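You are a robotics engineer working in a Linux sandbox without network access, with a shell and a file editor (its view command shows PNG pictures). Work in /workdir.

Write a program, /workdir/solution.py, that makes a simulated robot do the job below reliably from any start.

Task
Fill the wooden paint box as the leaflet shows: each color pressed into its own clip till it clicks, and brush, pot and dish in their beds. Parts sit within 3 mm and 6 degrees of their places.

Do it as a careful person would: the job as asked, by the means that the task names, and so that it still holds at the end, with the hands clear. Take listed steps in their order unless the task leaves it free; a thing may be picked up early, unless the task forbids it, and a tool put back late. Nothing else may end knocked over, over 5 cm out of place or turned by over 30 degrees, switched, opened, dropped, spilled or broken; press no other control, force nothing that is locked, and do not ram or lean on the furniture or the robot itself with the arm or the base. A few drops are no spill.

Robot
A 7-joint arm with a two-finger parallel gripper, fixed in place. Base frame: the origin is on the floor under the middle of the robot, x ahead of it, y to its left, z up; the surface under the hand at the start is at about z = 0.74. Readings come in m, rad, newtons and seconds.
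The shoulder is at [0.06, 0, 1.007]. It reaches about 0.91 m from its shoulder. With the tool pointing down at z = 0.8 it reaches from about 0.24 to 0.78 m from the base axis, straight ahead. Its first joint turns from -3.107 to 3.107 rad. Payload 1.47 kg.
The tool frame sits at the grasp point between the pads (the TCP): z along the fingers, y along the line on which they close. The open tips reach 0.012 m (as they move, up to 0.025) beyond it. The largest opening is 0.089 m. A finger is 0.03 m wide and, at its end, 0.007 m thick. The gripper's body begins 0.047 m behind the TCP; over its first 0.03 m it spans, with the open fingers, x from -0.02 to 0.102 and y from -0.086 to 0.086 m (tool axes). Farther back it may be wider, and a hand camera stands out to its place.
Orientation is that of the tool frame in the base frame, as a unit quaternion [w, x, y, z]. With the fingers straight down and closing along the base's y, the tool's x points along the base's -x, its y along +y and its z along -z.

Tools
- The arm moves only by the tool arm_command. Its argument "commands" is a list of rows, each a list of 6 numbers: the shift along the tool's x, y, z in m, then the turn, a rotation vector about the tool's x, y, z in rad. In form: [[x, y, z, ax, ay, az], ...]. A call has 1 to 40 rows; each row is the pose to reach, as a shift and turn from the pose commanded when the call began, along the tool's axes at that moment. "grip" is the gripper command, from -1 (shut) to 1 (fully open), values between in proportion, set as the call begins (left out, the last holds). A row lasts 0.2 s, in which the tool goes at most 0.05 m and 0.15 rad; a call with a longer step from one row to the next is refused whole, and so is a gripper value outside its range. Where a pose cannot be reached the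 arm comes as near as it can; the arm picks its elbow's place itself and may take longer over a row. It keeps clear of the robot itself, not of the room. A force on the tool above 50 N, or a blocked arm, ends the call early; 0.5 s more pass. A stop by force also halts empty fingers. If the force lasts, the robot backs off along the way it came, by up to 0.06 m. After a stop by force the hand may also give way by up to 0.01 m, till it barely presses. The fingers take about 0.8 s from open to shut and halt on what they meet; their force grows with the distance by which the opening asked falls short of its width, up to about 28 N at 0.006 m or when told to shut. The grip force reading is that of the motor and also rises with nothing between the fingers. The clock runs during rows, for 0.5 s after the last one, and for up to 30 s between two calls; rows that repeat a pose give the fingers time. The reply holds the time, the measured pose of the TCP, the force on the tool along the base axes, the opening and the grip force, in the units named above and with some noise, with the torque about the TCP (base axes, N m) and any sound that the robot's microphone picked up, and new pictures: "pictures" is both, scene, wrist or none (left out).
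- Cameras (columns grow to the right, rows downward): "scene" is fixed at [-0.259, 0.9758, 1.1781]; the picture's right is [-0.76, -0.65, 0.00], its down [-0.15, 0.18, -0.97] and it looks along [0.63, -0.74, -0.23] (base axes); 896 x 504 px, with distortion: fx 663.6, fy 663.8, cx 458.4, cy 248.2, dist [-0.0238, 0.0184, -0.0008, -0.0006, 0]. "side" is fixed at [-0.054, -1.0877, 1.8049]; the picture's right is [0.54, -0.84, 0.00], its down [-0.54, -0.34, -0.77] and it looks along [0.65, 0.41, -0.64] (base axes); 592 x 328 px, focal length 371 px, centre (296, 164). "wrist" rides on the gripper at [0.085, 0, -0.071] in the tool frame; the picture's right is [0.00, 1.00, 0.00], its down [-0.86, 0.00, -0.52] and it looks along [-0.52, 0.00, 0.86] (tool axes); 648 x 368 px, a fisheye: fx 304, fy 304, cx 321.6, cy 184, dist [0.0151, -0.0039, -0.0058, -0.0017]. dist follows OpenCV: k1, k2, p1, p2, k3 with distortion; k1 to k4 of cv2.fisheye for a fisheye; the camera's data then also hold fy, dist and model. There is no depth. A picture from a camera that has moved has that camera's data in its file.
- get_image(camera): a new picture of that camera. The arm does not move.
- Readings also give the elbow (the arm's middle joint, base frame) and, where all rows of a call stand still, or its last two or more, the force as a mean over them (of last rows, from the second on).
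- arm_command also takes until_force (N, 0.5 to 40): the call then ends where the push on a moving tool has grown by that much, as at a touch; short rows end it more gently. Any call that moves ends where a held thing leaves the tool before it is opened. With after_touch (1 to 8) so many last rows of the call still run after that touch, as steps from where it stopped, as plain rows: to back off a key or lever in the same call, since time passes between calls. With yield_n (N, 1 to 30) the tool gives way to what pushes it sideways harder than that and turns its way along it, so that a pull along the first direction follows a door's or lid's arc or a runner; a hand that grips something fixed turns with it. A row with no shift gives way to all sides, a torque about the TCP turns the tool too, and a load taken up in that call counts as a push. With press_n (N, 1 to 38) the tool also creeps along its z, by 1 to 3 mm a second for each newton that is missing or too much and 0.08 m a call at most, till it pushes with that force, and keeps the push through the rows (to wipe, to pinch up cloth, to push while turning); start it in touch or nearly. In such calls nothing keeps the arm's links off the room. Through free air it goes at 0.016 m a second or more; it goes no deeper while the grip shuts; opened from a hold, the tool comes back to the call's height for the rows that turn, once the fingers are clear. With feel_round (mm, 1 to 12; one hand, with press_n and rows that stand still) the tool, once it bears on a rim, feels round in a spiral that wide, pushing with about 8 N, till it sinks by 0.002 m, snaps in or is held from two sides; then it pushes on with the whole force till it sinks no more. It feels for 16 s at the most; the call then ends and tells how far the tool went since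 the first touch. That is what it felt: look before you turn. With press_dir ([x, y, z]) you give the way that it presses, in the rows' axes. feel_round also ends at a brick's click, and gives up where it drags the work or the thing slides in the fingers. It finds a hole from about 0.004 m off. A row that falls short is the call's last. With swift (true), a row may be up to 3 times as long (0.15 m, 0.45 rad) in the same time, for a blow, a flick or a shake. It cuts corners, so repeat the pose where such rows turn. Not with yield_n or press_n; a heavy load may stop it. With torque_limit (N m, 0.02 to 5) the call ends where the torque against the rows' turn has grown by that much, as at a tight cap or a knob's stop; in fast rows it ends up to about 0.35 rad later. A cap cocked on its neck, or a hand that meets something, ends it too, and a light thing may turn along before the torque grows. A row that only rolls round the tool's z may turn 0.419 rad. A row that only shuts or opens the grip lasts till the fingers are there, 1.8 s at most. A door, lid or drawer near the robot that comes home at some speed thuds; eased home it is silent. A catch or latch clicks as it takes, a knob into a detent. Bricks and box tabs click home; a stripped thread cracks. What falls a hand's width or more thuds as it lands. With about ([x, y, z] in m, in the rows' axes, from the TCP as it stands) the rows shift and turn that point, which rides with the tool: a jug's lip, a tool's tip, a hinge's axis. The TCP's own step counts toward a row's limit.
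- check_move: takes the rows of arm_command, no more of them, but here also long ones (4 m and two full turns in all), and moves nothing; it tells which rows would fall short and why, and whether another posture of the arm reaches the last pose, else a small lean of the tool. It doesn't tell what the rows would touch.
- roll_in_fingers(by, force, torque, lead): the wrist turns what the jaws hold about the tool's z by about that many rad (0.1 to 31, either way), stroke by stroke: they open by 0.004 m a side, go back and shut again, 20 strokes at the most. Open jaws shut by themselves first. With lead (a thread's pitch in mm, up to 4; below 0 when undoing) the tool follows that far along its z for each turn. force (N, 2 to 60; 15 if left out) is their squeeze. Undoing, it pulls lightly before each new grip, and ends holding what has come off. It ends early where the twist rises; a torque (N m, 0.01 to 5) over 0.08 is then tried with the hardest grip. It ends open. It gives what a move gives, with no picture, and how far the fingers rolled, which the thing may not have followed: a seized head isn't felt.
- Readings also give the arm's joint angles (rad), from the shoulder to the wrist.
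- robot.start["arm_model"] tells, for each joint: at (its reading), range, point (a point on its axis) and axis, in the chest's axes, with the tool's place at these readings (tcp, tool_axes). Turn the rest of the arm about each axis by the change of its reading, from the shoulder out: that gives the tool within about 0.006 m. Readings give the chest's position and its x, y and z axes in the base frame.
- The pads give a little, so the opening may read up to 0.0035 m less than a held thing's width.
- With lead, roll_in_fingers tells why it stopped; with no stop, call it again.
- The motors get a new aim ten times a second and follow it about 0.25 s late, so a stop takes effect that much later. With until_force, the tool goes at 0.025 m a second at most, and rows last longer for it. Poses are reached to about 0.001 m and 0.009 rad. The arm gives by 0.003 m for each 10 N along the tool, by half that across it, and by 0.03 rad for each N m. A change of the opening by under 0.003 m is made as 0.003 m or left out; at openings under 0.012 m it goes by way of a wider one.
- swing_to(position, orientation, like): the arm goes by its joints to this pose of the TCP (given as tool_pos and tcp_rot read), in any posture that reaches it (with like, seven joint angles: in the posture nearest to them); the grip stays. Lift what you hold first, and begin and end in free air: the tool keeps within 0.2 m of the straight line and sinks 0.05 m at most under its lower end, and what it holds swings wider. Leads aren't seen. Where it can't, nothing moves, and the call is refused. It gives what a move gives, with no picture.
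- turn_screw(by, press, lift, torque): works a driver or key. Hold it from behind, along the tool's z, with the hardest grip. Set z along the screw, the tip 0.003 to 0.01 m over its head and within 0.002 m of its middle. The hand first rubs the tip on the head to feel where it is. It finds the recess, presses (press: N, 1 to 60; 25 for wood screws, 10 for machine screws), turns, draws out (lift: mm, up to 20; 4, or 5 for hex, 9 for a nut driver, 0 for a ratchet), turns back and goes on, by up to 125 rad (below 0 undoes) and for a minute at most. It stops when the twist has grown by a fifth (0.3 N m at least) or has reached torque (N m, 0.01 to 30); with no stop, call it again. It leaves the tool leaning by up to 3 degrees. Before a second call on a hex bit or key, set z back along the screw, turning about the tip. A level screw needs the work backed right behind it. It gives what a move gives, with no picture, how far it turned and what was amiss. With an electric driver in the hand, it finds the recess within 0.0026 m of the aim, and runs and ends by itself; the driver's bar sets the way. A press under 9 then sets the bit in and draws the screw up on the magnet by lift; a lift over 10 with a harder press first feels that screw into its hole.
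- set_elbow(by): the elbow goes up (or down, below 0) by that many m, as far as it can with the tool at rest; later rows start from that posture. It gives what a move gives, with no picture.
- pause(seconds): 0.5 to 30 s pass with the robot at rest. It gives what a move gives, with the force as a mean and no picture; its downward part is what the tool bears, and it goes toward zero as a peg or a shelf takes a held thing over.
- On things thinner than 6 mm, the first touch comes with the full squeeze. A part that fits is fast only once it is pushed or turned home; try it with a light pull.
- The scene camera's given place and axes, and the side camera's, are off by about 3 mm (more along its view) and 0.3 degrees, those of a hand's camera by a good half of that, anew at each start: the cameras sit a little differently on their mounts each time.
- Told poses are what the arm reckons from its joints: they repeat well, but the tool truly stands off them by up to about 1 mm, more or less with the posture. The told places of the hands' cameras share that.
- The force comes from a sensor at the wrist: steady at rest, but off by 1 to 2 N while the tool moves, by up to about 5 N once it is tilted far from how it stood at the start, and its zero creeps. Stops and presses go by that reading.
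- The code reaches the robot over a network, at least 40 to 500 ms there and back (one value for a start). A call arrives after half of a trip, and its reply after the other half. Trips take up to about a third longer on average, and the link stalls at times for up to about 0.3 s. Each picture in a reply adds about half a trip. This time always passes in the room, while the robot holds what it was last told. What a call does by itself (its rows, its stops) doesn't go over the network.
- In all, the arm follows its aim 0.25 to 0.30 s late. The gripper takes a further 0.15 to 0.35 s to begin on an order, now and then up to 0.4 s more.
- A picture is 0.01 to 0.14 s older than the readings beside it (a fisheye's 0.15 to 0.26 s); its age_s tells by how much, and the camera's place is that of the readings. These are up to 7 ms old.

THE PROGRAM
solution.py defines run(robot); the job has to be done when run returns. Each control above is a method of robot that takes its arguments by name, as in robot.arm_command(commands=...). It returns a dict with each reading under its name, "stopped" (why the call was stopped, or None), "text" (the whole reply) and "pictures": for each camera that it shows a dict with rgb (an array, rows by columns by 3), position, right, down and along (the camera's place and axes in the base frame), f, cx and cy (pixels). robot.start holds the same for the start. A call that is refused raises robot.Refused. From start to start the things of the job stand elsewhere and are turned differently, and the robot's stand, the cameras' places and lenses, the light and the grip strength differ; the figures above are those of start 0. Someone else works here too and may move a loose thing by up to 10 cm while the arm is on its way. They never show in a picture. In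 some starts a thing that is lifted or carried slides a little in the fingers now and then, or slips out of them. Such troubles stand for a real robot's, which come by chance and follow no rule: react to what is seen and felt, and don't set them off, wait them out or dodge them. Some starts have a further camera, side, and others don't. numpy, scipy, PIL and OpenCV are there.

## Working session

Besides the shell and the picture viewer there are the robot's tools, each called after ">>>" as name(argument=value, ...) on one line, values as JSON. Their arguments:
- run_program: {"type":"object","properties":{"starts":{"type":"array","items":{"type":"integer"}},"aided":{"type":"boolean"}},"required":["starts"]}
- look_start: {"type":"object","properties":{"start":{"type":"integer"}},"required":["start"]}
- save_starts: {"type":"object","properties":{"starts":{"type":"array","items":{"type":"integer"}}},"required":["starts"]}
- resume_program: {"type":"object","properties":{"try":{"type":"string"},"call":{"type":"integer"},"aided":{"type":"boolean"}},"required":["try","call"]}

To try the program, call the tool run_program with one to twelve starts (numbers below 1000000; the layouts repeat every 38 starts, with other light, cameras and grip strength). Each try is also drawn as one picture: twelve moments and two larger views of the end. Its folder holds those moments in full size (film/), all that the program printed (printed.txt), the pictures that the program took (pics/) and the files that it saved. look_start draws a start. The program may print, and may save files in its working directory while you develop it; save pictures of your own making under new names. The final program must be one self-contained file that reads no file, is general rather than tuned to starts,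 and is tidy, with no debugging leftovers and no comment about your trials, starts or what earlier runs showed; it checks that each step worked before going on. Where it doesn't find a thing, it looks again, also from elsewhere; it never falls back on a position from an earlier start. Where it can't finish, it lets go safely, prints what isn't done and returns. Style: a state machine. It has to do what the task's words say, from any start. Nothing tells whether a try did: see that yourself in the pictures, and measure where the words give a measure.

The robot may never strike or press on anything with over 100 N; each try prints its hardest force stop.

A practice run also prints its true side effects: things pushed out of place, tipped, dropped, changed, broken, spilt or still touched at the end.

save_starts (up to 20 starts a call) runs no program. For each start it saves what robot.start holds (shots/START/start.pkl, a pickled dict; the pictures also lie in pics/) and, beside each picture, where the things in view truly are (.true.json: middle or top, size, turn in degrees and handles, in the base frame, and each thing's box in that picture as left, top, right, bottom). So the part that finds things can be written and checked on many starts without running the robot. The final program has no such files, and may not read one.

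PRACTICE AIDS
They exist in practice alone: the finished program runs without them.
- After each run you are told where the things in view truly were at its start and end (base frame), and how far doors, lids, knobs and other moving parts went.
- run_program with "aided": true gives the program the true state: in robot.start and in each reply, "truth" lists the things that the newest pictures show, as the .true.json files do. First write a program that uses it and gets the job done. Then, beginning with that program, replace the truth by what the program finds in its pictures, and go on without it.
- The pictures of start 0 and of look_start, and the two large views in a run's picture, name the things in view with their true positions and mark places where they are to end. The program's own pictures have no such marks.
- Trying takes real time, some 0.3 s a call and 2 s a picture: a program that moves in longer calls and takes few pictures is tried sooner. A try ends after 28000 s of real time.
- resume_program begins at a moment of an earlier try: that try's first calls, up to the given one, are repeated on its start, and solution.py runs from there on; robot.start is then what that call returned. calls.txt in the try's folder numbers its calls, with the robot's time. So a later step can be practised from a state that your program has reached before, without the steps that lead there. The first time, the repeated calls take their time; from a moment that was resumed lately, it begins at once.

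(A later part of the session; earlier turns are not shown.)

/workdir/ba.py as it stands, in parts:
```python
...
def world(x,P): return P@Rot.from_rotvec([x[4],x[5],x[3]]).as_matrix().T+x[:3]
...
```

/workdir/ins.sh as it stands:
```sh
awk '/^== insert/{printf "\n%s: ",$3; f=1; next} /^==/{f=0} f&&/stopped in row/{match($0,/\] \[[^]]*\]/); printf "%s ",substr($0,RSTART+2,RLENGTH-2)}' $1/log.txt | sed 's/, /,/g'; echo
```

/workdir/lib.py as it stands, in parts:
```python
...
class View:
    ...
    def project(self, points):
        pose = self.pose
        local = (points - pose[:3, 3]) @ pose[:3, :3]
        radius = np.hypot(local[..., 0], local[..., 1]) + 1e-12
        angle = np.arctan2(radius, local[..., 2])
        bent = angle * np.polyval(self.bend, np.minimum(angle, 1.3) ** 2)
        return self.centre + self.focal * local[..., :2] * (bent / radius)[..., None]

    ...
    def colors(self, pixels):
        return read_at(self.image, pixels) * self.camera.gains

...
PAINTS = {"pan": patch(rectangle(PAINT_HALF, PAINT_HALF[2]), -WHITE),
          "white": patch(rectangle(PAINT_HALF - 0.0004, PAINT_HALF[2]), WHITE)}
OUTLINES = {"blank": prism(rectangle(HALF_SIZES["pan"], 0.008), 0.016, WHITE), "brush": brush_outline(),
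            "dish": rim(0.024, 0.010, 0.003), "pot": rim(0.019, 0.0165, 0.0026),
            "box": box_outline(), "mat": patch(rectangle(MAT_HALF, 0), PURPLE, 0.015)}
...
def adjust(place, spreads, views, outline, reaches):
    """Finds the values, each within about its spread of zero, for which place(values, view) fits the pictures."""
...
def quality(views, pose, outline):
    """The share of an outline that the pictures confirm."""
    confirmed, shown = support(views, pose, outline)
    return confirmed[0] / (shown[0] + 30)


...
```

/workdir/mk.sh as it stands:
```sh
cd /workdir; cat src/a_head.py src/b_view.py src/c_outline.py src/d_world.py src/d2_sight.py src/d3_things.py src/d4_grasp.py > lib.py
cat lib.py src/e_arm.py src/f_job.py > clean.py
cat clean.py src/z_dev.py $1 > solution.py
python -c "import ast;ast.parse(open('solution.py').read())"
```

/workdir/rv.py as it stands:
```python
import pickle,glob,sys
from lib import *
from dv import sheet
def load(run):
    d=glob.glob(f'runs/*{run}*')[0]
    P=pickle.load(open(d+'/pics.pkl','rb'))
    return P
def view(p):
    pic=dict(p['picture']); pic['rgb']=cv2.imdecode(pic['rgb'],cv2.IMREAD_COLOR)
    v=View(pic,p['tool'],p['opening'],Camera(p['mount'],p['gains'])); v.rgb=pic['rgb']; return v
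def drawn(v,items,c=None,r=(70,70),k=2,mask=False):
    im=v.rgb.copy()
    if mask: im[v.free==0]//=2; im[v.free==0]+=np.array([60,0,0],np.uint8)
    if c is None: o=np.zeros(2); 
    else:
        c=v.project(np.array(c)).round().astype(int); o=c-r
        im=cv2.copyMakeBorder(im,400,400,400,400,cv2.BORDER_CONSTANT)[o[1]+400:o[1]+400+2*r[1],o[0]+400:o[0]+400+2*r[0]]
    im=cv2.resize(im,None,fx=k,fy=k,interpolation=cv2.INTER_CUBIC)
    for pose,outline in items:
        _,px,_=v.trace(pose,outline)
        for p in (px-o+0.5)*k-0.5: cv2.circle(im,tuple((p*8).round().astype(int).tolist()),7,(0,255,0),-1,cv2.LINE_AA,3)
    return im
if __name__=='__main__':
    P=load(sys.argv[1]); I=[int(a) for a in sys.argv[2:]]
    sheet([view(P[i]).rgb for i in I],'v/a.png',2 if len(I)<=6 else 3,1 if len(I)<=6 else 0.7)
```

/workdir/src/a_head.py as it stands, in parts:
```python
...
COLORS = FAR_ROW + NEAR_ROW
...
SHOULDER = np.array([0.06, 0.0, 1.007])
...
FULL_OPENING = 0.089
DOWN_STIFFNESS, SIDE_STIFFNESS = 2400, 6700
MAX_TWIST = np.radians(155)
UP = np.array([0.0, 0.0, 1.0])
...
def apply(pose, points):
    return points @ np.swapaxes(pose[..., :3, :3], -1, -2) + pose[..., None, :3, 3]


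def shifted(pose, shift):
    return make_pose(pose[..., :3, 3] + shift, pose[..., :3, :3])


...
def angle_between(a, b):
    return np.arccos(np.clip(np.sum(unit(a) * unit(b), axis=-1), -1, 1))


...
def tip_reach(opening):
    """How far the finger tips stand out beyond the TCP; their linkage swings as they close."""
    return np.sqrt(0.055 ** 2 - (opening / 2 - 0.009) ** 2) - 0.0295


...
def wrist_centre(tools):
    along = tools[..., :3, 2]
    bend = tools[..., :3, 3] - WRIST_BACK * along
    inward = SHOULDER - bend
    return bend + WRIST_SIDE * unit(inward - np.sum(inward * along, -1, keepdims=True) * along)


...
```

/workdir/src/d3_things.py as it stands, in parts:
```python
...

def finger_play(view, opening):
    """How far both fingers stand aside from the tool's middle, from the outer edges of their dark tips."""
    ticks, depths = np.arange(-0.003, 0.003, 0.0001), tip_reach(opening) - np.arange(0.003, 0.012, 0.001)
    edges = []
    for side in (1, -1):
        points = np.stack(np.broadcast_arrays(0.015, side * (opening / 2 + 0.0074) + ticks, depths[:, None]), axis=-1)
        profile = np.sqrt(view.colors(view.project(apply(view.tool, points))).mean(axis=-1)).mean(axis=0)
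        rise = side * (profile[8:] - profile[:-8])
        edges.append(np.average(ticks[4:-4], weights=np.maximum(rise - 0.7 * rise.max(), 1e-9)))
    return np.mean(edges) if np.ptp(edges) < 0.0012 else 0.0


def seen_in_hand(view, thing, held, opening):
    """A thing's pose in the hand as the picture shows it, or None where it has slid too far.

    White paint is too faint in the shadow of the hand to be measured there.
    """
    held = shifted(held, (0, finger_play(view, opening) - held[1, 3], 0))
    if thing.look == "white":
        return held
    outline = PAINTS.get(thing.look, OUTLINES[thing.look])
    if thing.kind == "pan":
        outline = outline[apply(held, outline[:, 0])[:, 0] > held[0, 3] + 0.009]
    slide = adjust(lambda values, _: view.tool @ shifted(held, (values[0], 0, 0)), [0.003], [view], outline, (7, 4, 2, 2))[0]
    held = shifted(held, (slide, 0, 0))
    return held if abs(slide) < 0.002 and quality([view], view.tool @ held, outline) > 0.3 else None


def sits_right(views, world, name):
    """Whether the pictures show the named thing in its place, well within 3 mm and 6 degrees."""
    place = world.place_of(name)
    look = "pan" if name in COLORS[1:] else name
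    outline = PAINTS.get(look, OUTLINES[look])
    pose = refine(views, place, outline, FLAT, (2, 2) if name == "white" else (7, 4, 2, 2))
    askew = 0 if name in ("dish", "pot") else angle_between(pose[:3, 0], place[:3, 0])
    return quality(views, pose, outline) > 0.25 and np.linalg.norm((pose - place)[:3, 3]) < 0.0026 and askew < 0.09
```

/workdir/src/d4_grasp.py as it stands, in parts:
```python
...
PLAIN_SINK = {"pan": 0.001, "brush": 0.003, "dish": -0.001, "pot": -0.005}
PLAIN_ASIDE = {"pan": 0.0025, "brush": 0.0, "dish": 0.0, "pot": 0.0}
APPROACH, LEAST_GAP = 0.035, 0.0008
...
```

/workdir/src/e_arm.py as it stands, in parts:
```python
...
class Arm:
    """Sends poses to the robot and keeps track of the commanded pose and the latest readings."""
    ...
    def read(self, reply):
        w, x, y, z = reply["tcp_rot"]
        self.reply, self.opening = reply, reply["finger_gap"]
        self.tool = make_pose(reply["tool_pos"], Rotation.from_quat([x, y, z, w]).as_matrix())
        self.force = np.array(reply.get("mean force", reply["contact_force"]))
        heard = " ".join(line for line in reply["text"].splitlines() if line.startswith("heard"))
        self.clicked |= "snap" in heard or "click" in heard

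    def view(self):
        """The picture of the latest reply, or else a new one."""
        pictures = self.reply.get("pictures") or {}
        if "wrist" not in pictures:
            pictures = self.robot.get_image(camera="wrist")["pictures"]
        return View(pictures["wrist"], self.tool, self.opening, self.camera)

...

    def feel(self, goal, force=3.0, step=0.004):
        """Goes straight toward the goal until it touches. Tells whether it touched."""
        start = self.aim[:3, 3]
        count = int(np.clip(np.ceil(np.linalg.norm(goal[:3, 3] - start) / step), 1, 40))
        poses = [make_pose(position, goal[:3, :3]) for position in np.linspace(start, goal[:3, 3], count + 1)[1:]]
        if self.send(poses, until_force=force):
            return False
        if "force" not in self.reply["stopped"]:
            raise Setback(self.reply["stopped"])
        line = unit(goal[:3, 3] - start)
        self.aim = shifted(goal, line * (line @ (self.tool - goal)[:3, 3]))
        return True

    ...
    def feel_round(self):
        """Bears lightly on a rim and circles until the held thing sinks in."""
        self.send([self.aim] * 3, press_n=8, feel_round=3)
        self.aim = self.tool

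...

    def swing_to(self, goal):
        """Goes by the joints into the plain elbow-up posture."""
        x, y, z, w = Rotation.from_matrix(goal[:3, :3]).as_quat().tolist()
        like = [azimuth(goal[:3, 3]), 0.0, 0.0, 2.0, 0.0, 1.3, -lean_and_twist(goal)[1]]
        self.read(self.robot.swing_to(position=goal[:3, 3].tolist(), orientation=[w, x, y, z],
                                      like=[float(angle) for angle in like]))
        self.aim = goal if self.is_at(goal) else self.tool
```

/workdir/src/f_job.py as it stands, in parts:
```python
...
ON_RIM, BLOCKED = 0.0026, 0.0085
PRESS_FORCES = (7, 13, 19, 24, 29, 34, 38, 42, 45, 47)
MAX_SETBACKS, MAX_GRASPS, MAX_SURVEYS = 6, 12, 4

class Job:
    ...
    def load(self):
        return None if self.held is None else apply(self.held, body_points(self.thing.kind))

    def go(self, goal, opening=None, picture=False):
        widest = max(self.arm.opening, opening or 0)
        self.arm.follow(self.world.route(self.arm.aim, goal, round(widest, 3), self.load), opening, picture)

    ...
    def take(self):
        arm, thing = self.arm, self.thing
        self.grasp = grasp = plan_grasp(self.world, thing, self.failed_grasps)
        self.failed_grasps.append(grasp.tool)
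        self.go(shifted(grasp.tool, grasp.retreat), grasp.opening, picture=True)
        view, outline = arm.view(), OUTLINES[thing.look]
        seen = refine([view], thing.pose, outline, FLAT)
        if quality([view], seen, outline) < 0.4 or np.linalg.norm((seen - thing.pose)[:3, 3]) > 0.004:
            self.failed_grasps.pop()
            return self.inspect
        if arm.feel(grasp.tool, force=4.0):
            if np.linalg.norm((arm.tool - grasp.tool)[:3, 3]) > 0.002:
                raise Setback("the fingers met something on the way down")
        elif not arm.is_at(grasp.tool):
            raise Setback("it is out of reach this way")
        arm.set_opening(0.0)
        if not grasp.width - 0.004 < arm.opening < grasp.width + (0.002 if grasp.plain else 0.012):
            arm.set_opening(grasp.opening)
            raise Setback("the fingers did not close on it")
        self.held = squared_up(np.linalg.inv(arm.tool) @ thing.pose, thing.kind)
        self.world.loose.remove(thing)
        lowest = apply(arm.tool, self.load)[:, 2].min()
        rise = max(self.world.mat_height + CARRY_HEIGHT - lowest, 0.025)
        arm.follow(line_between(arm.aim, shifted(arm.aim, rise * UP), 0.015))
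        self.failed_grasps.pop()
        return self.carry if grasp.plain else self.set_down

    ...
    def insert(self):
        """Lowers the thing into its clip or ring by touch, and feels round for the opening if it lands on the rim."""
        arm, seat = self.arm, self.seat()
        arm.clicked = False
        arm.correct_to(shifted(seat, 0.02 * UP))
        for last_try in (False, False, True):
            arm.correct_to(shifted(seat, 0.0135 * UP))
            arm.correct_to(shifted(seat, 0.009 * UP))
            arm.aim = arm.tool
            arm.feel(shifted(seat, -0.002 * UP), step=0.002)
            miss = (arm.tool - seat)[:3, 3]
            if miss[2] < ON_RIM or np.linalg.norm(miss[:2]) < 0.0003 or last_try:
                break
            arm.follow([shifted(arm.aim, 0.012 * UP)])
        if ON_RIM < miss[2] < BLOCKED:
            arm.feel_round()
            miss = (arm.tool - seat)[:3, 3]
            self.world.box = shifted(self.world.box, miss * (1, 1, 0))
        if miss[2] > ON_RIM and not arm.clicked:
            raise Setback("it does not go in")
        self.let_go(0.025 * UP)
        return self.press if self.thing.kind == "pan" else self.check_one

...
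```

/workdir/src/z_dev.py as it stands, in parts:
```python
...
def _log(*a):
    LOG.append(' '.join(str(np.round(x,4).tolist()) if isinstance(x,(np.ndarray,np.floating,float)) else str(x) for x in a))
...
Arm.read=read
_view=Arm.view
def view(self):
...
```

View /workdir/v/a.png

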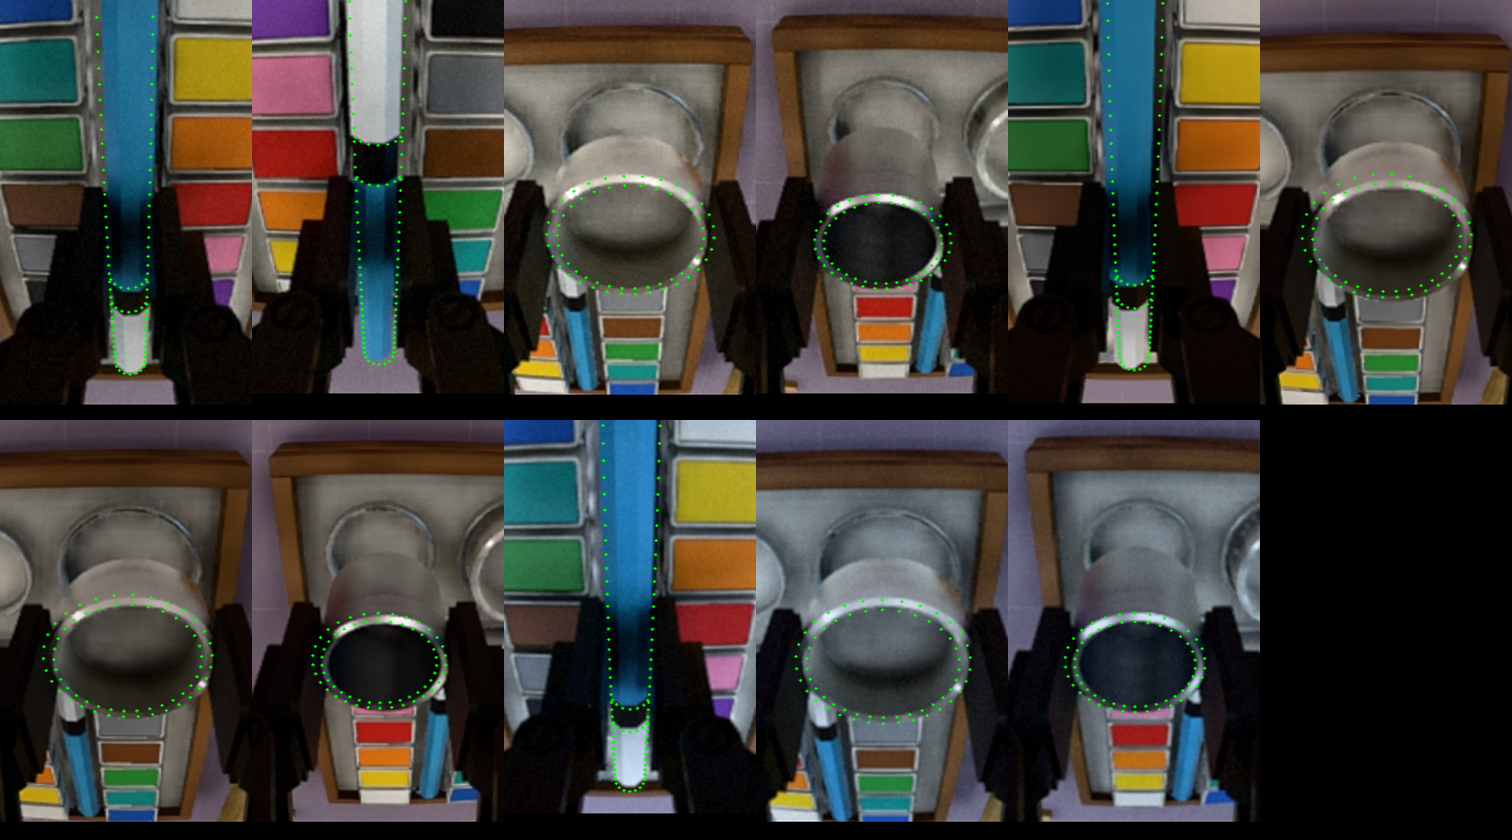

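```bash
cd /workdir && export OMP_NUM_THREADS=1 OPENBLAS_NUM_THREADS=1 && cat > ed.py <<'E'
def sub(f,a,b):
    f='src/'+f; s=open(f).read(); assert s.count(a)==1,(f,a,s.count(a)); open(f,'w').write(s.replace(a,b))
def between(f,a,b,new):
    f='src/'+f; s=open(f).read(); i=s.index(a); j=s.index(b,i) if b else len(s); open(f,'w').write(s[:i]+new+s[j:])
E
python - <<'E'
from ed import *
between('d3_things.py','def finger_play','def sits_right','''def finger_play(view, opening):
    """How far both fingers stand aside from the tool's middle, from the outer edges of their dark tips."""
    ticks, depths = np.arange(-0.0045, 0.0045, 0.0001), tip_reach(opening) - np.arange(0.005, 0.013, 0.001)
    edges = []
    for side in (1, -1):
        points = np.stack(np.broadcast_arrays(0.015, side * (opening / 2 + 0.007) + ticks, depths[:, None]), axis=-1)
        profile = np.sqrt(view.colors(view.project(apply(view.tool, points))).mean(axis=-1)).mean(axis=0)
        rise = side * (profile[8:] - profile[:-8])
        first = np.flatnonzero(rise >= min(0.6 * rise.max(), rise.max()))[0 if side > 0 else -1]
        near = np.abs(np.arange(len(rise)) - first) < 10
        edges.append(np.average(ticks[4:-4], weights=np.maximum(near * (rise - 0.7 * rise[near].max()), 1e-9)))
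    return np.mean(edges)


def seen_in_hand(view, thing, held, opening):
    """A thing's pose in the hand as the picture shows it, or None where it has slid too far.

    Of a pan only the paint's near edge shows well in the shadow of the hand, and of white paint not even that.
    """
    outline, spreads, limit = OUTLINES[thing.look], (0.003, 0.002), 0.005
    if thing.kind == "pan":
        held = shifted(held, (0, finger_play(view, opening) - held[1, 3], 0))
        if thing.look == "white":
            return held
        near_edge = apply(held, PAINTS["pan"][:, 0])[:, 0] > held[0, 3] + 0.009
        outline, spreads, limit = PAINTS["pan"][near_edge], (0.003, 0), 0.0025
    slide = adjust(lambda values, _: view.tool @ shifted(held, (*values, 0)), spreads, [view], outline, (7, 4, 2, 2))
    held = shifted(held, (*slide, 0))
    return held if abs(slide[0]) < limit and quality([view], view.tool @ held, outline) > 0.3 else None


''')
sub('d4_grasp.py','PLAIN_ASIDE = {"pan": 0.0025','PLAIN_ASIDE = {"pan": 0.004')
sub('e_arm.py','def feel(self, goal, force=3.0, step=0.004):','def feel(self, goal, step=0.004):')
sub('e_arm.py','until_force=force','until_force=TOUCH_FORCE')
sub('a_head.py','DOWN_STIFFNESS, SIDE_STIFFNESS = 2400, 6700','DOWN_STIFFNESS, SIDE_STIFFNESS = 2400, 6700\nTOUCH_FORCE = 5.0')
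sub('e_arm.py','''    def swing_to(self''','''    def keep_elbow_up(self):
        """The elbow wanders sideways over many moves; this brings it back over the line from shoulder to wrist."""
        line = wrist_centre(self.tool) - SHOULDER
        if angle_between(np.cross(line, self.reply["elbow"] - SHOULDER), np.cross(line, UP)) > 0.6:
            self.read(self.robot.set_elbow(by=0.4))

    def swing_to(self''')
f='f_job.py'
sub(f,'arm.feel(grasp.tool, force=4.0)','arm.feel(grasp.tool)')
sub(f,'''        widest = max(''','''        self.arm.keep_elbow_up()
        widest = max(''')
sub(f,'''        if ON_RIM < miss[2] < BLOCKED:
            arm.feel_round()
            miss = (arm.tool - seat)[:3, 3]
            self.world.box = shifted(self.world.box, miss * (1, 1, 0))
        if miss[2] > ON_RIM and not arm.clicked:
''','''        first_touch = miss[2]
        if ON_RIM < first_touch < BLOCKED:
            arm.feel_round()
            miss = (arm.tool - seat)[:3, 3]
            self.world.box = shifted(self.world.box, miss * (1, 1, 0))
        if miss[2] > max(ON_RIM, first_touch - 0.0025) and not arm.clicked:
''')
sub(f,'MAX_SETBACKS, MAX_GRASPS, MAX_SURVEYS = 6,','MAX_SETBACKS, MAX_GRASPS, MAX_SURVEYS = 10,')
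sub('z_dev.py','''_view=Arm.view''','''_keu=Arm.keep_elbow_up
def keu(self):
    a=self.reply; _keu(self)
    if a is not self.reply: _log('   elbow',np.array(a['elbow']),np.array(self.reply['elbow']),np.array(a['joint angles']).round(1),np.array(self.reply['joint angles']).round(1),(np.array(a['tool_pos'])-self.reply['tool_pos'])*1e3,self.reply['time_s']-a['time_s'],self.reply['stopped'])
Arm.keep_elbow_up=keu
_view=Arm.view''')
E
sh mk.sh; cat > t_a.py <<'E'
from rv import *
for r in ('011_start0','013_start0','013_start9','013_start30'):
    P=load(r)
    print(r,*[round(finger_play(view(p),p['opening'])*1e3,2) for p in P if p['state'].startswith('carry') and p['state'][6:] in COLORS])
E
python t_a.py
```

```text
011_start0 -0.81 -1.04 -0.81 -1.07 -1.15 -0.81 -0.86 -0.93 -0.85 -1.38 -0.92 -0.99 -0.96 -0.98 -1.0 -0.86 -0.66 -0.62 1.75 -0.64 -1.04 -1.02 -1.03 -0.75 -0.73 -0.77
013_start0 -0.81 -0.76 -0.75 -1.11 -1.18 -1.1 -1.28 -1.08 -0.79 -1.21 -0.66 -0.88 -0.73 -1.09
013_start9 1.66 1.52 1.74 1.61 1.49 1.82 1.46 1.56 1.35 1.73 1.25 1.73 1.56 1.6 1.62 1.77 1.69
013_start30 0.58 0.92 0.99 1.04 0.97 0.69 0.68 0.73 1.11 0.8 0.92 0.96 1.03 0.79 0.99
```

>>> run_program(starts=[1,6,15,26,34,37])

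```text
start 1: the program ran to its end; ended at 1301 s after 495 calls; force stops 0; side effects: none; picture: runs/014_start1/film.png
truly, at the start (base frame, m): water pot middle [0.701, -0.034, 0.766], turned 48.0 degrees; mixing dish middle [0.736, -0.216, 0.759], turned -74.0 degrees; water brush middle [0.632, 0.469, 0.755], turned -141.0 degrees; white paint pan middle [0.356, -0.142, 0.748], turned 173.0 degrees; yellow paint pan middle [0.413, 0.108, 0.751], turned -173.0 degrees; orange paint pan middle [0.53, -0.123, 0.757], turned -23.0 degrees; red paint pan middle [0.42, 0.247, 0.754], turned -89.0 degrees; pink paint pan middle [0.541, 0.379, 0.757], turned -105.0 degrees; purple paint pan middle [0.687, 0.163, 0.757], turned -2.0 degrees; blue paint pan middle [0.705, 0.231, 0.757], turned -47.0 degrees; teal paint pan middle [0.574, -0.249, 0.757], turned -18.0 degrees; green paint pan middle [0.338, 0.025, 0.748], turned -81.0 degrees; brown paint pan middle [0.467, 0.49, 0.754], turned 157.0 degrees; grey paint pan middle [0.425, -0.239, 0.755], turned -133.0 degrees; black paint pan middle [0.491, 0.329, 0.757], turned -45.0 degrees
truly, at the end (base frame, m): water pot middle [0.568, 0.02, 0.778], turned 46.0 degrees; mixing dish middle [0.508, 0.019, 0.771], turned -60.0 degrees; water brush middle [0.537, 0.13, 0.767], turned -90.0 degrees; white paint pan middle [0.565, 0.196, 0.769], turned 90.0 degrees; yellow paint pan middle [0.566, 0.171, 0.769], turned 90.0 degrees; orange paint pan middle [0.566, 0.146, 0.769], turned -90.0 degrees; red paint pan middle [0.566, 0.121, 0.769], turned 90.0 degrees; pink paint pan middle [0.566, 0.096, 0.769], turned -90.0 degrees; purple paint pan middle [0.566, 0.071, 0.769], turned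 -90.0 degrees; blue paint pan middle [0.507, 0.196, 0.769], turned -90.0 degrees; teal paint pan middle [0.508, 0.171, 0.769], turned -90.0 degrees; green paint pan middle [0.508, 0.146, 0.769], turned -90.0 degrees; brown paint pan middle [0.508, 0.121, 0.769], turned 90.0 degrees; grey paint pan middle [0.508, 0.096, 0.769], turned -90.0 degrees; black paint pan middle [0.508, 0.071, 0.769], turned -90.0 degrees; wooden paint box middle [0.537, 0.1, 0.759], turned -90.0 degrees
inspect, red: it is no longer where it was
carry, red: it has slid in the fingers
carry, purple: it has slid in the fingers
The box is filled.
t 1300.6 pics 152 calls 496

start 6: the program ran to its end; ended at 1387 s after 537 calls; force stops 0; side effects: none; picture: runs/014_start6/film.png
truly, at the start (base frame, m): water pot middle [0.686, 0.144, 0.766], turned 144.0 degrees; mixing dish middle [0.657, -0.264, 0.759], turned 48.0 degrees; water brush middle [0.712, 0.351, 0.755], turned -77.0 degrees; white paint pan middle [0.441, -0.086, 0.757], turned -35.0 degrees; yellow paint pan middle [0.538, 0.357, 0.757], turned -19.0 degrees; orange paint pan middle [0.41, 0.025, 0.751], turned -47.0 degrees; red paint pan middle [0.512, 0.462, 0.757], turned 160.0 degrees; pink paint pan middle [0.266, 0.263, 0.748], turned 128.0 degrees; purple paint pan middle [0.725, -0.082, 0.757], turned -21.0 degrees; blue paint pan middle [0.634, 0.258, 0.757], turned -115.0 degrees; teal paint pan middle [0.361, 0.061, 0.748], turned -58.0 degrees; green paint pan middle [0.344, -0.055, 0.748], turned 165.0 degrees; brown paint pan middle [0.431, 0.182, 0.757], turned -138.0 degrees; grey paint pan middle [0.46, -0.234, 0.757], turned -114.0 degrees; black paint pan middle [0.433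, 0.299, 0.757], turned 77.0 degrees; wooden paint box middle [0.535, 0.1, 0.759], turned -90.0 degrees
truly, at the end (base frame, m): water pot middle [0.56, 0.017, 0.778], turned 125.0 degrees; mixing dish middle [0.502, 0.017, 0.771], turned 80.0 degrees; water brush middle [0.53, 0.128, 0.767], turned -89.0 degrees; white paint pan middle [0.559, 0.194, 0.769], turned -90.0 degrees; yellow paint pan middle [0.559, 0.169, 0.769], turned -90.0 degrees; orange paint pan middle [0.559, 0.144, 0.769], turned 90.0 degrees; red paint pan middle [0.559, 0.119, 0.769], turned 90.0 degrees; pink paint pan middle [0.559, 0.094, 0.769], turned 90.0 degrees; purple paint pan middle [0.559, 0.069, 0.769], turned -89.0 degrees; blue paint pan middle [0.501, 0.194, 0.769], turned -90.0 degrees; teal paint pan middle [0.501, 0.169, 0.769], turned -90.0 degrees; green paint pan middle [0.501, 0.144, 0.769], turned 90.0 degrees; brown paint pan middle [0.501, 0.119, 0.769], turned 90.0 degrees; grey paint pan middle [0.501, 0.094, 0.769], turned -90.0 degrees; black paint pan middle [0.501, 0.069, 0.769], turned 90.0 degrees; wooden paint box middle [0.53, 0.098, 0.759], turned -90.0 degrees
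carry, red: it has slid in the fingers
carry, purple: it has slid in the fingers
The box is filled.
t 1386.5 pics 133 calls 538

start 15: the program ran to its end; ended at 1172 s after 457 calls; force stops 0; side effects: none; picture: runs/014_start15/film.png
truly, at the start (base frame, m): water pot middle [0.718, 0.113, 0.766], turned -63.0 degrees; mixing dish middle [0.642, -0.307, 0.759], turned 106.0 degrees; water brush middle [0.681, 0.308, 0.755], turned -172.0 degrees; white paint pan middle [0.431, -0.233, 0.757], turned 48.0 degrees; yellow paint pan middle [0.501, 0.381, 0.757], turned 33.0 degrees; orange paint pan middle [0.367, 0.014, 0.748], turned 1.0 degrees; red paint pan middle [0.382, 0.105, 0.748], turned 35.0 degrees; pink paint pan middle [0.551, 0.323, 0.757], turned 65.0 degrees; purple paint pan middle [0.719, -0.044, 0.757], turned 52.0 degrees; blue paint pan middle [0.708, 0.045, 0.757], turned 26.0 degrees; teal paint pan middle [0.457, -0.101, 0.757], turned 87.0 degrees; green paint pan middle [0.432, -0.309, 0.757], turned 174.0 degrees; brown paint pan middle [0.572, 0.451, 0.751], turned 20.0 degrees; grey paint pan middle [0.344, -0.039, 0.748], turned -34.0 degrees; black paint pan middle [0.574, 0.384, 0.757], turned 130.0 degrees; squishy toy middle [0.55, -0.691, 0.926]
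truly, at the end (base frame, m): water pot middle [0.568, -0.03, 0.778], turned -65.0 degrees; mixing dish middle [0.508, -0.029, 0.771], turned 138.0 degrees; water brush middle [0.538, 0.083, 0.767], turned -90.0 degrees; white paint pan middle [0.567, 0.147, 0.769], turned 90.0 degrees; yellow paint pan middle [0.567, 0.122, 0.769], turned -90.0 degrees; orange paint pan middle [0.567, 0.097, 0.769], turned -90.0 degrees; red paint pan middle [0.567, 0.072, 0.769], turned -90.0 degrees; pink paint pan middle [0.567, 0.047, 0.769], turned 90.0 degrees; purple paint pan middle [0.567, 0.022, 0.769], turned 90.0 degrees; blue paint pan middle [0.509, 0.147, 0.769], turned -90.0 degrees; teal paint pan middle [0.509, 0.122, 0.769], turned 90.0 degrees; green paint pan middle [0.509, 0.097, 0.769], turned -90.0 degrees; brown paint pan middle [0.509, 0.072, 0.769], turned -90.0 degrees; grey paint pan middle [0.509, 0.047, 0.769], turned -90.0 degrees; black paint pan middle [0.509, 0.022, 0.769], turned 90.0 degrees; wooden paint box middle [0.538, 0.051, 0.759], turned -90.0 degrees
carry, green: it has slid in the fingers
inspect, brown: the arm did not get there (out of reach)
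The box is filled.
t 1171.7 pics 132 calls 458

start 26: the program ran to its end; ended at 1613 s after 588 calls; force stops 0; side effects: none; picture: runs/014_start26/film.png
truly, at the start (base frame, m): water pot middle [0.734, 0.151, 0.766], turned -163.0 degrees; mixing dish middle [0.691, -0.221, 0.759], turned 77.0 degrees; water brush middle [0.746, 0.308, 0.755], turned -78.0 degrees; white paint pan middle [0.461, -0.327, 0.757], turned 52.0 degrees; yellow paint pan middle [0.531, 0.333, 0.757], turned 8.0 degrees; orange paint pan middle [0.52, -0.239, 0.757], turned 10.0 degrees; red paint pan middle [0.544, 0.392, 0.757], turned 111.0 degrees; pink paint pan middle [0.417, 0.046, 0.753], turned 93.0 degrees; purple paint pan middle [0.73, 0.075, 0.757], turned 160.0 degrees; blue paint pan middle [0.713, -0.071, 0.757], turned 130.0 degrees; teal paint pan middle [0.52, -0.114, 0.757], turned 48.0 degrees; green paint pan middle [0.443, -0.223, 0.757], turned -130.0 degrees; brown paint pan middle [0.417, 0.355, 0.753], turned 65.0 degrees; grey paint pan middle [0.288, -0.119, 0.748], turned 35.0 degrees; black paint pan middle [0.425, 0.211, 0.756], turned 61.0 degrees; wooden paint box middle [0.535, 0.05, 0.759], turned -90.0 degrees
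truly, at the end (base frame, m): water pot middle [0.569, -0.03, 0.778], turned -179.0 degrees; mixing dish middle [0.51, -0.031, 0.771], turned 92.0 degrees; water brush middle [0.538, 0.08, 0.767], turned -90.0 degrees; white paint pan middle [0.567, 0.145, 0.769], turned 90.0 degrees; yellow paint pan middle [0.567, 0.12, 0.769], turned -90.0 degrees; orange paint pan middle [0.567, 0.095, 0.769], turned 90.0 degrees; red paint pan middle [0.567, 0.07, 0.769], turned 90.0 degrees; pink paint pan middle [0.567, 0.045, 0.769], turned -90.0 degrees; purple paint pan middle [0.567, 0.02, 0.769], turned -90.0 degrees; blue paint pan middle [0.509, 0.145, 0.769], turned 90.0 degrees; teal paint pan middle [0.509, 0.12, 0.769], turned 90.0 degrees; green paint pan middle [0.509, 0.095, 0.769], turned -90.0 degrees; brown paint pan middle [0.509, 0.07, 0.769], turned -90.0 degrees; grey paint pan middle [0.509, 0.045, 0.769], turned 90.0 degrees; black paint pan middle [0.509, 0.02, 0.769], turned -90.0 degrees; wooden paint box middle [0.538, 0.049, 0.759], turned -90.0 degrees
carry, yellow: the arm did not get there (stopped in row 10: the held thing left the tool; the commanded pose is now the measured one)
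yellow slipped out of the fingers
carry, pink: it has slid in the fingers
inspect, pink: it is no longer where it was
carry, brown: it has slid in the fingers
carry, brown: it has slid in the fingers
carry, black: it has slid in the fingers
The box is filled.
t 1612.6 pics 187 calls 589

start 34: the program ran to its end; ended at 1159 s after 476 calls; force stops 0; side effects: none; picture: runs/014_start34/film.png
truly, at the start (base frame, m): water pot middle [0.761, 0.075, 0.766], turned -58.0 degrees; mixing dish middle [0.703, -0.218, 0.759], turned 53.0 degrees; water brush middle [0.763, 0.429, 0.76], turned 176.0 degrees; white paint pan middle [0.565, -0.069, 0.757], turned 160.0 degrees; yellow paint pan middle [0.481, 0.424, 0.757], turned 29.0 degrees; orange paint pan middle [0.46, 0.012, 0.751], turned -21.0 degrees; red paint pan middle [0.519, 0.551, 0.751], turned 31.0 degrees; pink paint pan middle [0.503, 0.314, 0.757], turned -176.0 degrees; purple paint pan middle [0.786, 0.22, 0.757], turned -168.0 degrees; blue paint pan middle [0.689, 0.115, 0.757], turned 115.0 degrees; teal paint pan middle [0.396, 0.18, 0.748], turned -152.0 degrees; green paint pan middle [0.446, 0.126, 0.748], turned -65.0 degrees; brown paint pan middle [0.452, 0.208, 0.748], turned -35.0 degrees; grey paint pan middle [0.48, -0.185, 0.757], turned -23.0 degrees; black paint pan middle [0.579, 0.504, 0.757], turned 78.0 degrees; wooden paint box middle [0.585, 0.15, 0.759], turned -90.0 degrees
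truly, at the end (base frame, m): water pot middle [0.616, 0.07, 0.778], turned -62.0 degrees; mixing dish middle [0.558, 0.07, 0.771], turned 68.0 degrees; water brush middle [0.588, 0.182, 0.767], turned -90.0 degrees; white paint pan middle [0.616, 0.247, 0.769], turned 90.0 degrees; yellow paint pan middle [0.616, 0.222, 0.769], turned -90.0 degrees; orange paint pan middle [0.616, 0.197, 0.769], turned 90.0 degrees; red paint pan middle [0.616, 0.172, 0.769], turned -90.0 degrees; pink paint pan middle [0.616, 0.147, 0.769], turned 90.0 degrees; purple paint pan middle [0.616, 0.122, 0.769], turned 90.0 degrees; blue paint pan middle [0.558, 0.247, 0.769], turned 90.0 degrees; teal paint pan middle [0.558, 0.222, 0.769], turned 90.0 degrees; green paint pan middle [0.558, 0.197, 0.769], turned 90.0 degrees; brown paint pan middle [0.558, 0.172, 0.769], turned 90.0 degrees; grey paint pan middle [0.558, 0.147, 0.769], turned -90.0 degrees; black paint pan middle [0.558, 0.122, 0.769], turned 90.0 degrees; wooden paint box middle [0.587, 0.151, 0.759], turned -90.0 degrees
The box is filled.
t 1158.9 pics 139 calls 477

start 37: the program ran to its end; ended at 1348 s after 517 calls; force stops 0; side effects: none; picture: runs/014_start37/film.png
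truly, at the start (base frame, m): water pot middle [0.673, 0.278, 0.766], turned 144.0 degrees; mixing dish middle [0.635, -0.02, 0.759], turned -64.0 degrees; water brush middle [0.691, 0.473, 0.755], turned -70.0 degrees; white paint pan middle [0.448, -0.092, 0.757], turned -179.0 degrees; yellow paint pan middle [0.482, 0.555, 0.757], turned 129.0 degrees; orange paint pan middle [0.359, 0.024, 0.748], turned -91.0 degrees; red paint pan middle [0.555, 0.505, 0.757], turned 135.0 degrees; pink paint pan middle [0.389, 0.493, 0.748], turned -119.0 degrees; purple paint pan middle [0.723, 0.149, 0.757], turned 133.0 degrees; blue paint pan middle [0.608, 0.377, 0.757], turned 157.0 degrees; teal paint pan middle [0.569, -0.205, 0.751], turned 103.0 degrees; green paint pan middle [0.486, -0.188, 0.754], turned -143.0 degrees; brown paint pan middle [0.361, 0.183, 0.748], turned -53.0 degrees; grey paint pan middle [0.377, 0.113, 0.748], turned 172.0 degrees; black paint pan middle [0.56, 0.554, 0.757], turned -104.0 degrees; wooden paint box middle [0.535, 0.2, 0.759], turned -90.0 degrees
truly, at the end (base frame, m): water pot middle [0.568, 0.12, 0.778], turned 126.0 degrees; mixing dish middle [0.509, 0.12, 0.771], turned -64.0 degrees; water brush middle [0.537, 0.232, 0.767], turned -90.0 degrees; white paint pan middle [0.566, 0.296, 0.769], turned 90.0 degrees; yellow paint pan middle [0.566, 0.271, 0.769], turned 90.0 degrees; orange paint pan middle [0.566, 0.246, 0.769], turned -90.0 degrees; red paint pan middle [0.566, 0.221, 0.769], turned 90.0 degrees; pink paint pan middle [0.566, 0.196, 0.769], turned 90.0 degrees; purple paint pan middle [0.566, 0.171, 0.769], turned 90.0 degrees; blue paint pan middle [0.508, 0.296, 0.769], turned -90.0 degrees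; teal paint pan middle [0.508, 0.271, 0.769], turned -90.0 degrees; green paint pan middle [0.508, 0.246, 0.769], turned -90.0 degrees; brown paint pan middle [0.508, 0.221, 0.769], turned -90.0 degrees; grey paint pan middle [0.508, 0.196, 0.769], turned 90.0 degrees; black paint pan middle [0.508, 0.171, 0.769], turned -90.0 degrees; wooden paint box middle [0.537, 0.2, 0.759], turned -90.0 degrees
carry, pink: it has slid in the fingers
inspect, teal: the arm did not get there (out of reach)
recover, teal: the arm did not get there (out of reach)
The box is filled.
t 1347.5 pics 145 calls 518
```

```bash
cd /workdir; cat > stat.sh <<'E'
for d in runs/$1_*; do echo "## $d"; sh ins.sh $d | tr '\n' ' ' | sed -E 's/([a-z]{3})[a-z]*: /\1/g'; echo; grep -E 'inhand' $d/log.txt | tr '\n' ' ' | sed 's/   inhand//g; s/, 0.0\]/]/g; s/, /,/g; s/  */ /g'; echo; grep -E 'sits (brush|dish|pot)' $d/log.txt | tail -3 | tr '\n' ' '; echo; done
E
sh stat.sh 014; grep -h elbow runs/014_*/log.txt | grep -v '!!' | cut -c1-230 | head -12; grep -c '   elbow' runs/014_*/log.txt
```

```text
## runs/014_start1
 whi[-0.3,-0.0,5.0] [-1.6,-0.8,1.4]  yel[-0.2,0.3,1.3]  ora[-0.2,-0.1,0.6]  red[0.0,0.8,1.2]  pin[0.0,0.4,1.4]  pur[-0.1,0.8,1.6]  blu[-0.3,0.1,1.5]  tea[-0.2,0.2,1.0]  gre[-0.7,0.2,1.4]  bro[-0.3,0.1,1.4]  gre[0.0,0.3,1.4]  bla[-0.1,0.0,1.5]  dis[0.4,-0.1,-0.0]  pot[-0.5,0.3,-0.1]  
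 [0.0,0.92] [1.95,0.75] [0.98,1.1] None [-0.28,1.06] [-0.36,1.24] None [-0.45,0.96] [1.74,1.3] [2.08,1.21] [0.25,1.2] [2.14,1.37] [0.86,1.46] [1.98,1.4] [0.14,-1.82] [-0.2,1.29] [0.08,1.61] 
   sits brush True [0.5, -0.0, 0.0] 0.2 0.91    sits dish True [0.4, 0.2, 0.0] 0.2 0.75    sits pot True [-0.1, 1.3, 0.0] 0.3 0.57 
## runs/014_start15
 whi[0.6,0.5,1.6]  yel[-0.7,0.6,7.1] [0.9,0.3,1.3]  ora[0.6,0.2,0.1]  red[0.3,0.1,1.3]  pin[0.3,0.0,1.6]  pur[0.5,0.5,1.3]  blu[-0.0,-0.3,3.8] [0.9,0.5,1.4]  tea[0.5,0.6,3.3] [0.1,0.6,3.6] [0.3,0.5,3.6] [0.9,0.1,0.0]  gre[0.4,0.1,1.3]  bro[0.4,0.3,3.2] [0.4,0.5,1.5]  gre[0.7,-0.1,1.6]  bla[-0.1,0.2,3.5] [0.6,0.1,1.4]  dis[0.6,0.1,0.2]  pot 
 [0.0,0.71] [-0.64,0.84] [0.08,0.93] [-0.82,0.73] [-0.05,0.56] [-0.81,0.85] [-0.6,0.88] [0.55,1.01] None [0.5,1.07] [-1.36,1.14] [1.17,0.86] [0.55,1.3] [2.57,-1.46] [-0.11,0.76] [0.13,0.76] 
   sits brush True [-0.6, 0.2, 0.0] 0.3 0.93    sits dish True [-0.4, -0.4, 0.0] 0.0 0.74    sits pot True [0.1, 0.6, 0.0] 0.4 0.68 
## runs/014_start26
 whi[-0.0,0.2,1.3]  yel[0.5,0.7,1.7]  ora[0.4,0.2,1.3]  red[0.6,0.4,1.3]  pin[0.1,0.2,1.4]  pur[-0.1,0.5,1.1]  blu[0.2,0.6,3.4] [0.5,0.0,3.4] [0.4,0.5,3.2] [2.4,-0.8,1.2]  tea[0.3,0.6,3.5] [0.2,-0.1,3.0] [0.6,-0.1,1.5]  gre[0.1,-0.2,1.5]  bro[-0.1,0.1,1.5]  gre[-0.2,0.1,1.2]  bla[-0.2,0.2,3.0] [-0.1,-0.2,1.5]  dis[0.3,0.3,0.4]  pot[0.1,0.1,-0.0]  
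 [0.0,1.16] [1.81,0.79] [0.8,0.95] [0.23,0.91] None [-0.0,1.11] [1.47,0.94] [1.67,0.8] [-0.12,1.17] [0.3,1.21] None None [0.89,1.31] [0.07,1.08] None [-0.13,1.02] [-0.2,1.03] [-0.05,1.31] [0.8,1.1] 
   sits brush True [0.3, -0.4, 0.0] 0.1 0.91    sits dish True [-0.3, 0.7, 0.0] 0.1 0.74    sits pot True [-0.6, 0.7, 0.0] 0.4 0.64 
## runs/014_start34
 whi[0.9,0.4,1.6]  yel[-0.3,0.5,1.3]  ora[0.0,0.6,3.2] [0.1,0.3,1.4]  red[0.2,0.1,3.2] [0.4,-0.2,0.3]  pin[0.2,0.6,1.5]  pur[-0.2,0.0,1.5]  blu[0.0,-0.1,1.5]  tea[-0.5,-0.0,1.1]  gre[-0.4,0.5,1.4]  bro[-0.3,0.2,1.7]  gre[-0.3,0.1,1.9]  bla[-0.1,-0.1,1.6]  dis[-0.0,0.4,0.0]  pot 
 [0.0,-1.48] [-0.47,-1.5] [-0.29,-1.61] [0.52,-1.48] [-0.84,-1.69] [0.02,-1.7] [-0.73,-1.85] [-0.57,-1.56] [2.05,-1.37] [2.34,-1.52] [-0.59,-1.74] [-0.73,-1.53] [-1.35,0.97] [0.06,-1.62] [-0.4,-1.88] 
   sits brush True [-0.7, 0.6, 0.0] 0.1 0.94    sits dish True [0.1, 0.5, 0.0] 0.2 0.85    sits pot True [0.1, -0.3, 0.0] 0.3 0.53 
## runs/014_start37
 whi[0.2,0.2,5.2] [-0.6,0.1,5.0] [-0.4,0.2,5.2] [4.1,-1.0,1.8]  yel[0.5,0.3,1.3]  ora[-0.1,0.2,1.4]  red[-0.2,0.1,1.3]  pin[-0.3,0.3,1.5]  pur[0.1,0.8,1.3]  blu[0.7,0.6,3.6] [0.0,0.0,2.8] [1.1,-0.2,1.4]  tea[-0.1,0.3,1.3]  gre[-0.4,-0.0,1.5]  bro[-0.1,0.4,3.1] [-0.4,0.0,1.2]  gre[0.1,0.2,1.4]  bla[-0.5,0.1,3.3] [-0.0,0.1,2.8] [-0.1,0.1,1.4]  dis[0.2,0.2,0.3]  pot 
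 [0.0,-1.63] [-1.14,-1.65] [-0.29,-1.68] [-1.37,-1.83] None [0.8,-1.82] [-0.73,-1.73] [-0.04,-1.56] [-1.58,-1.71] [-0.52,-1.74] [-1.37,-1.77] [-2.41,-1.59] [-0.44,-1.7] [-0.57,-1.82] [0.36,-1.66] [-0.91,-2.04] 
   sits brush True [-0.8, -0.5, 0.0] 0.3 0.94    sits dish True [0.2, 0.8, 0.0] 0.1 0.78    sits pot True [0.3, 1.3, 0.0] 0.2 0.51 
## runs/014_start6
 whi[1.0,0.3,3.1] [0.5,-0.1,3.6] [0.2,0.4,3.4] [1.7,-0.7,1.1]  yel[-0.1,-0.1,1.4]  ora[-0.3,0.6,1.5]  red[-0.5,0.4,1.3]  pin[-0.8,0.2,3.3] [-0.9,0.0,3.0] [-0.8,0.5,3.3] [0.9,-3.0,1.5]  pur[-1.4,0.6,2.9] [-1.3,0.4,1.3]  blu[-0.3,0.1,3.7] [-1.3,-0.1,2.6] [-1.0,0.3,3.0] [-1.2,-2.6,1.3]  tea[-0.5,-0.3,3.4] [0.1,0.2,4.0] [-0.3,0.1,3.6] [0.1,-2.8,1.5]  gre[0.1,0.3,4.0] [-0.5,-1.3,0.5]  bro[-0.1,0.7,3.9] [-0.1,0.7,3.8] [-0.5,-0.2,1.5]  gre[0.2,0.2,3.8] [-0.1,0.0,3.5] [-0.1,-0.8,1.3]  bla[0.2,0.5,3.8] [-0.7,-0.7,1.2]  dis[-1.1,-0.1,0.4]  pot[-1.2,-0.1,-0.5]  
 [0.0,-1.38] [-1.86,-1.25] [-1.43,-1.57] None [-1.24,-1.21] [-2.08,-1.36] None [-1.36,-1.45] [-0.68,-1.46] [-1.67,-1.26] [-2.36,-1.45] [-2.14,-1.5] [-0.15,-1.33] [-0.62,-1.41] [-1.81,-1.62] [0.03,-1.15] [-1.97,-1.57] 
   sits brush True [-0.1, -1.0, 0.0] 0.4 0.91    sits dish True [0.2, 0.0, 0.0] 0.3 0.78    sits pot True [0.3, -0.2, 0.0] 0.1 0.56 
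   elbow [0.2899, -0.129, 1.145] [0.2932, -0.0352, 1.189] [-0.7, 1.0, 1.0, 1.4, -0.8, 1.2, -1.2] [-0.2, 0.7, 0.2, 1.4, -0.1, 1.0, -1.5] [-0.1, -0.1, -0.3] 2.3 None
   elbow [0.2809, 0.063, 1.196] [0.2141, 0.124, 1.229] [0.1, 0.8, 0.9, 1.7, -0.7, 1.0, -1.2] [0.6, 0.6, 0.2, 1.7, -0.1, 0.9, -1.5] [0.1, 0.3, -0.4] 2.0 None
   elbow [0.301, 0.1247, 1.129] [0.2809, 0.1471, 1.1421] [0.4, 1.0, 0.7, 1.1, -0.6, 1.2, -1.3] [0.5, 0.9, 0.4, 1.1, -0.3, 1.2, -1.4] [-1.2, 0.1, 0.3] 1.5 None
   elbow [0.3279, -0.024, 1.1341] [0.296, -0.077, 1.171] [0.1, 1.0, -0.9, 1.3, 0.8, 1.2, 1.2] [-0.2, 0.8, -0.4, 1.3, 0.3, 1.1, 1.4] [-0.4, -0.7, 0.0] 2.2 None
   elbow [0.3061, -0.05, 1.1671] [0.271, 0.05, 1.2112] [-0.4, 0.9, 0.9, 2.5, -0.2, -0.8, -0.8] [0.2, 0.6, 0.3, 2.5, -0.6, -0.9, -0.2] [-0.5, -0.4, 0.1] 1.6 None
   elbow [0.1829, 0.2689, 1.0441] [0.1829, 0.2689, 1.0441] [1.3, 1.5, -1.8, 1.8, -1.6, -1.6, 3.1] [1.3, 1.5, -1.8, 1.8, -1.6, -1.6, 3.1] [0.0, 0.1, 0.2] 1.1 None
   elbow [0.271, -0.173, 1.1249] [0.2882, -0.116, 1.159] [-0.8, 1.0, 0.9, 1.2, -0.8, 1.3, -1.2] [-0.5, 0.9, 0.3, 1.2, -0.3, 1.1, -1.4] [-0.9, 0.4, -0.9] 1.8 None
   elbow [0.273, -0.1639, 1.1353] [0.286, -0.1199, 1.159] [-0.8, 1.0, 0.8, 1.2, -0.7, 1.2, -1.3] [-0.6, 0.9, 0.3, 1.2, -0.3, 1.1, -1.4] [0.0, 0.1, -0.1] 2.0 None
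   elbow [0.289, 0.139, 1.137] [0.2649, -0.018, 1.2219] [0.7, 1.0, -1.2, 1.6, 1.0, 1.3, 1.0] [-0.1, 0.6, -0.0, 1.7, 0.0, 0.9, 1.6] [-0.4, -0.3, -0.6] 2.5 None
   elbow [0.335, 0.064, 1.1] [0.3229, 0.0909, 1.1139] [0.1, 1.1, 0.6, 0.9, -0.6, 1.1, -1.3] [0.3, 1.0, 0.3, 1.0, -0.3, 1.0, -1.5] [0.0, -0.3, 0.4] 2.8 None
   elbow [0.2881, 0.144, 1.1331] [0.2408, 0.1818, 1.1569] [0.4, 1.0, 0.7, 1.2, -0.7, 1.0, -1.2] [0.8, 0.9, 0.2, 1.3, -0.2, 0.8, -1.5] [-0.3, -0.2, -0.6] 1.8 None
   elbow [0.2789, 0.1828, 1.094] [0.2448, 0.206, 1.1159] [0.6, 1.2, 0.8, 0.9, -0.8, 1.3, -1.3] [0.8, 1.0, 0.3, 0.9, -0.2, 1.2, -1.5] [-0.5, -0.3, 0.0] 2.0 None
runs/014_start1/log.txt:2
runs/014_start15/log.txt:4
runs/014_start26/log.txt:4
runs/014_start34/log.txt:1
runs/014_start37/log.txt:5
runs/014_start6/log.txt:21
```

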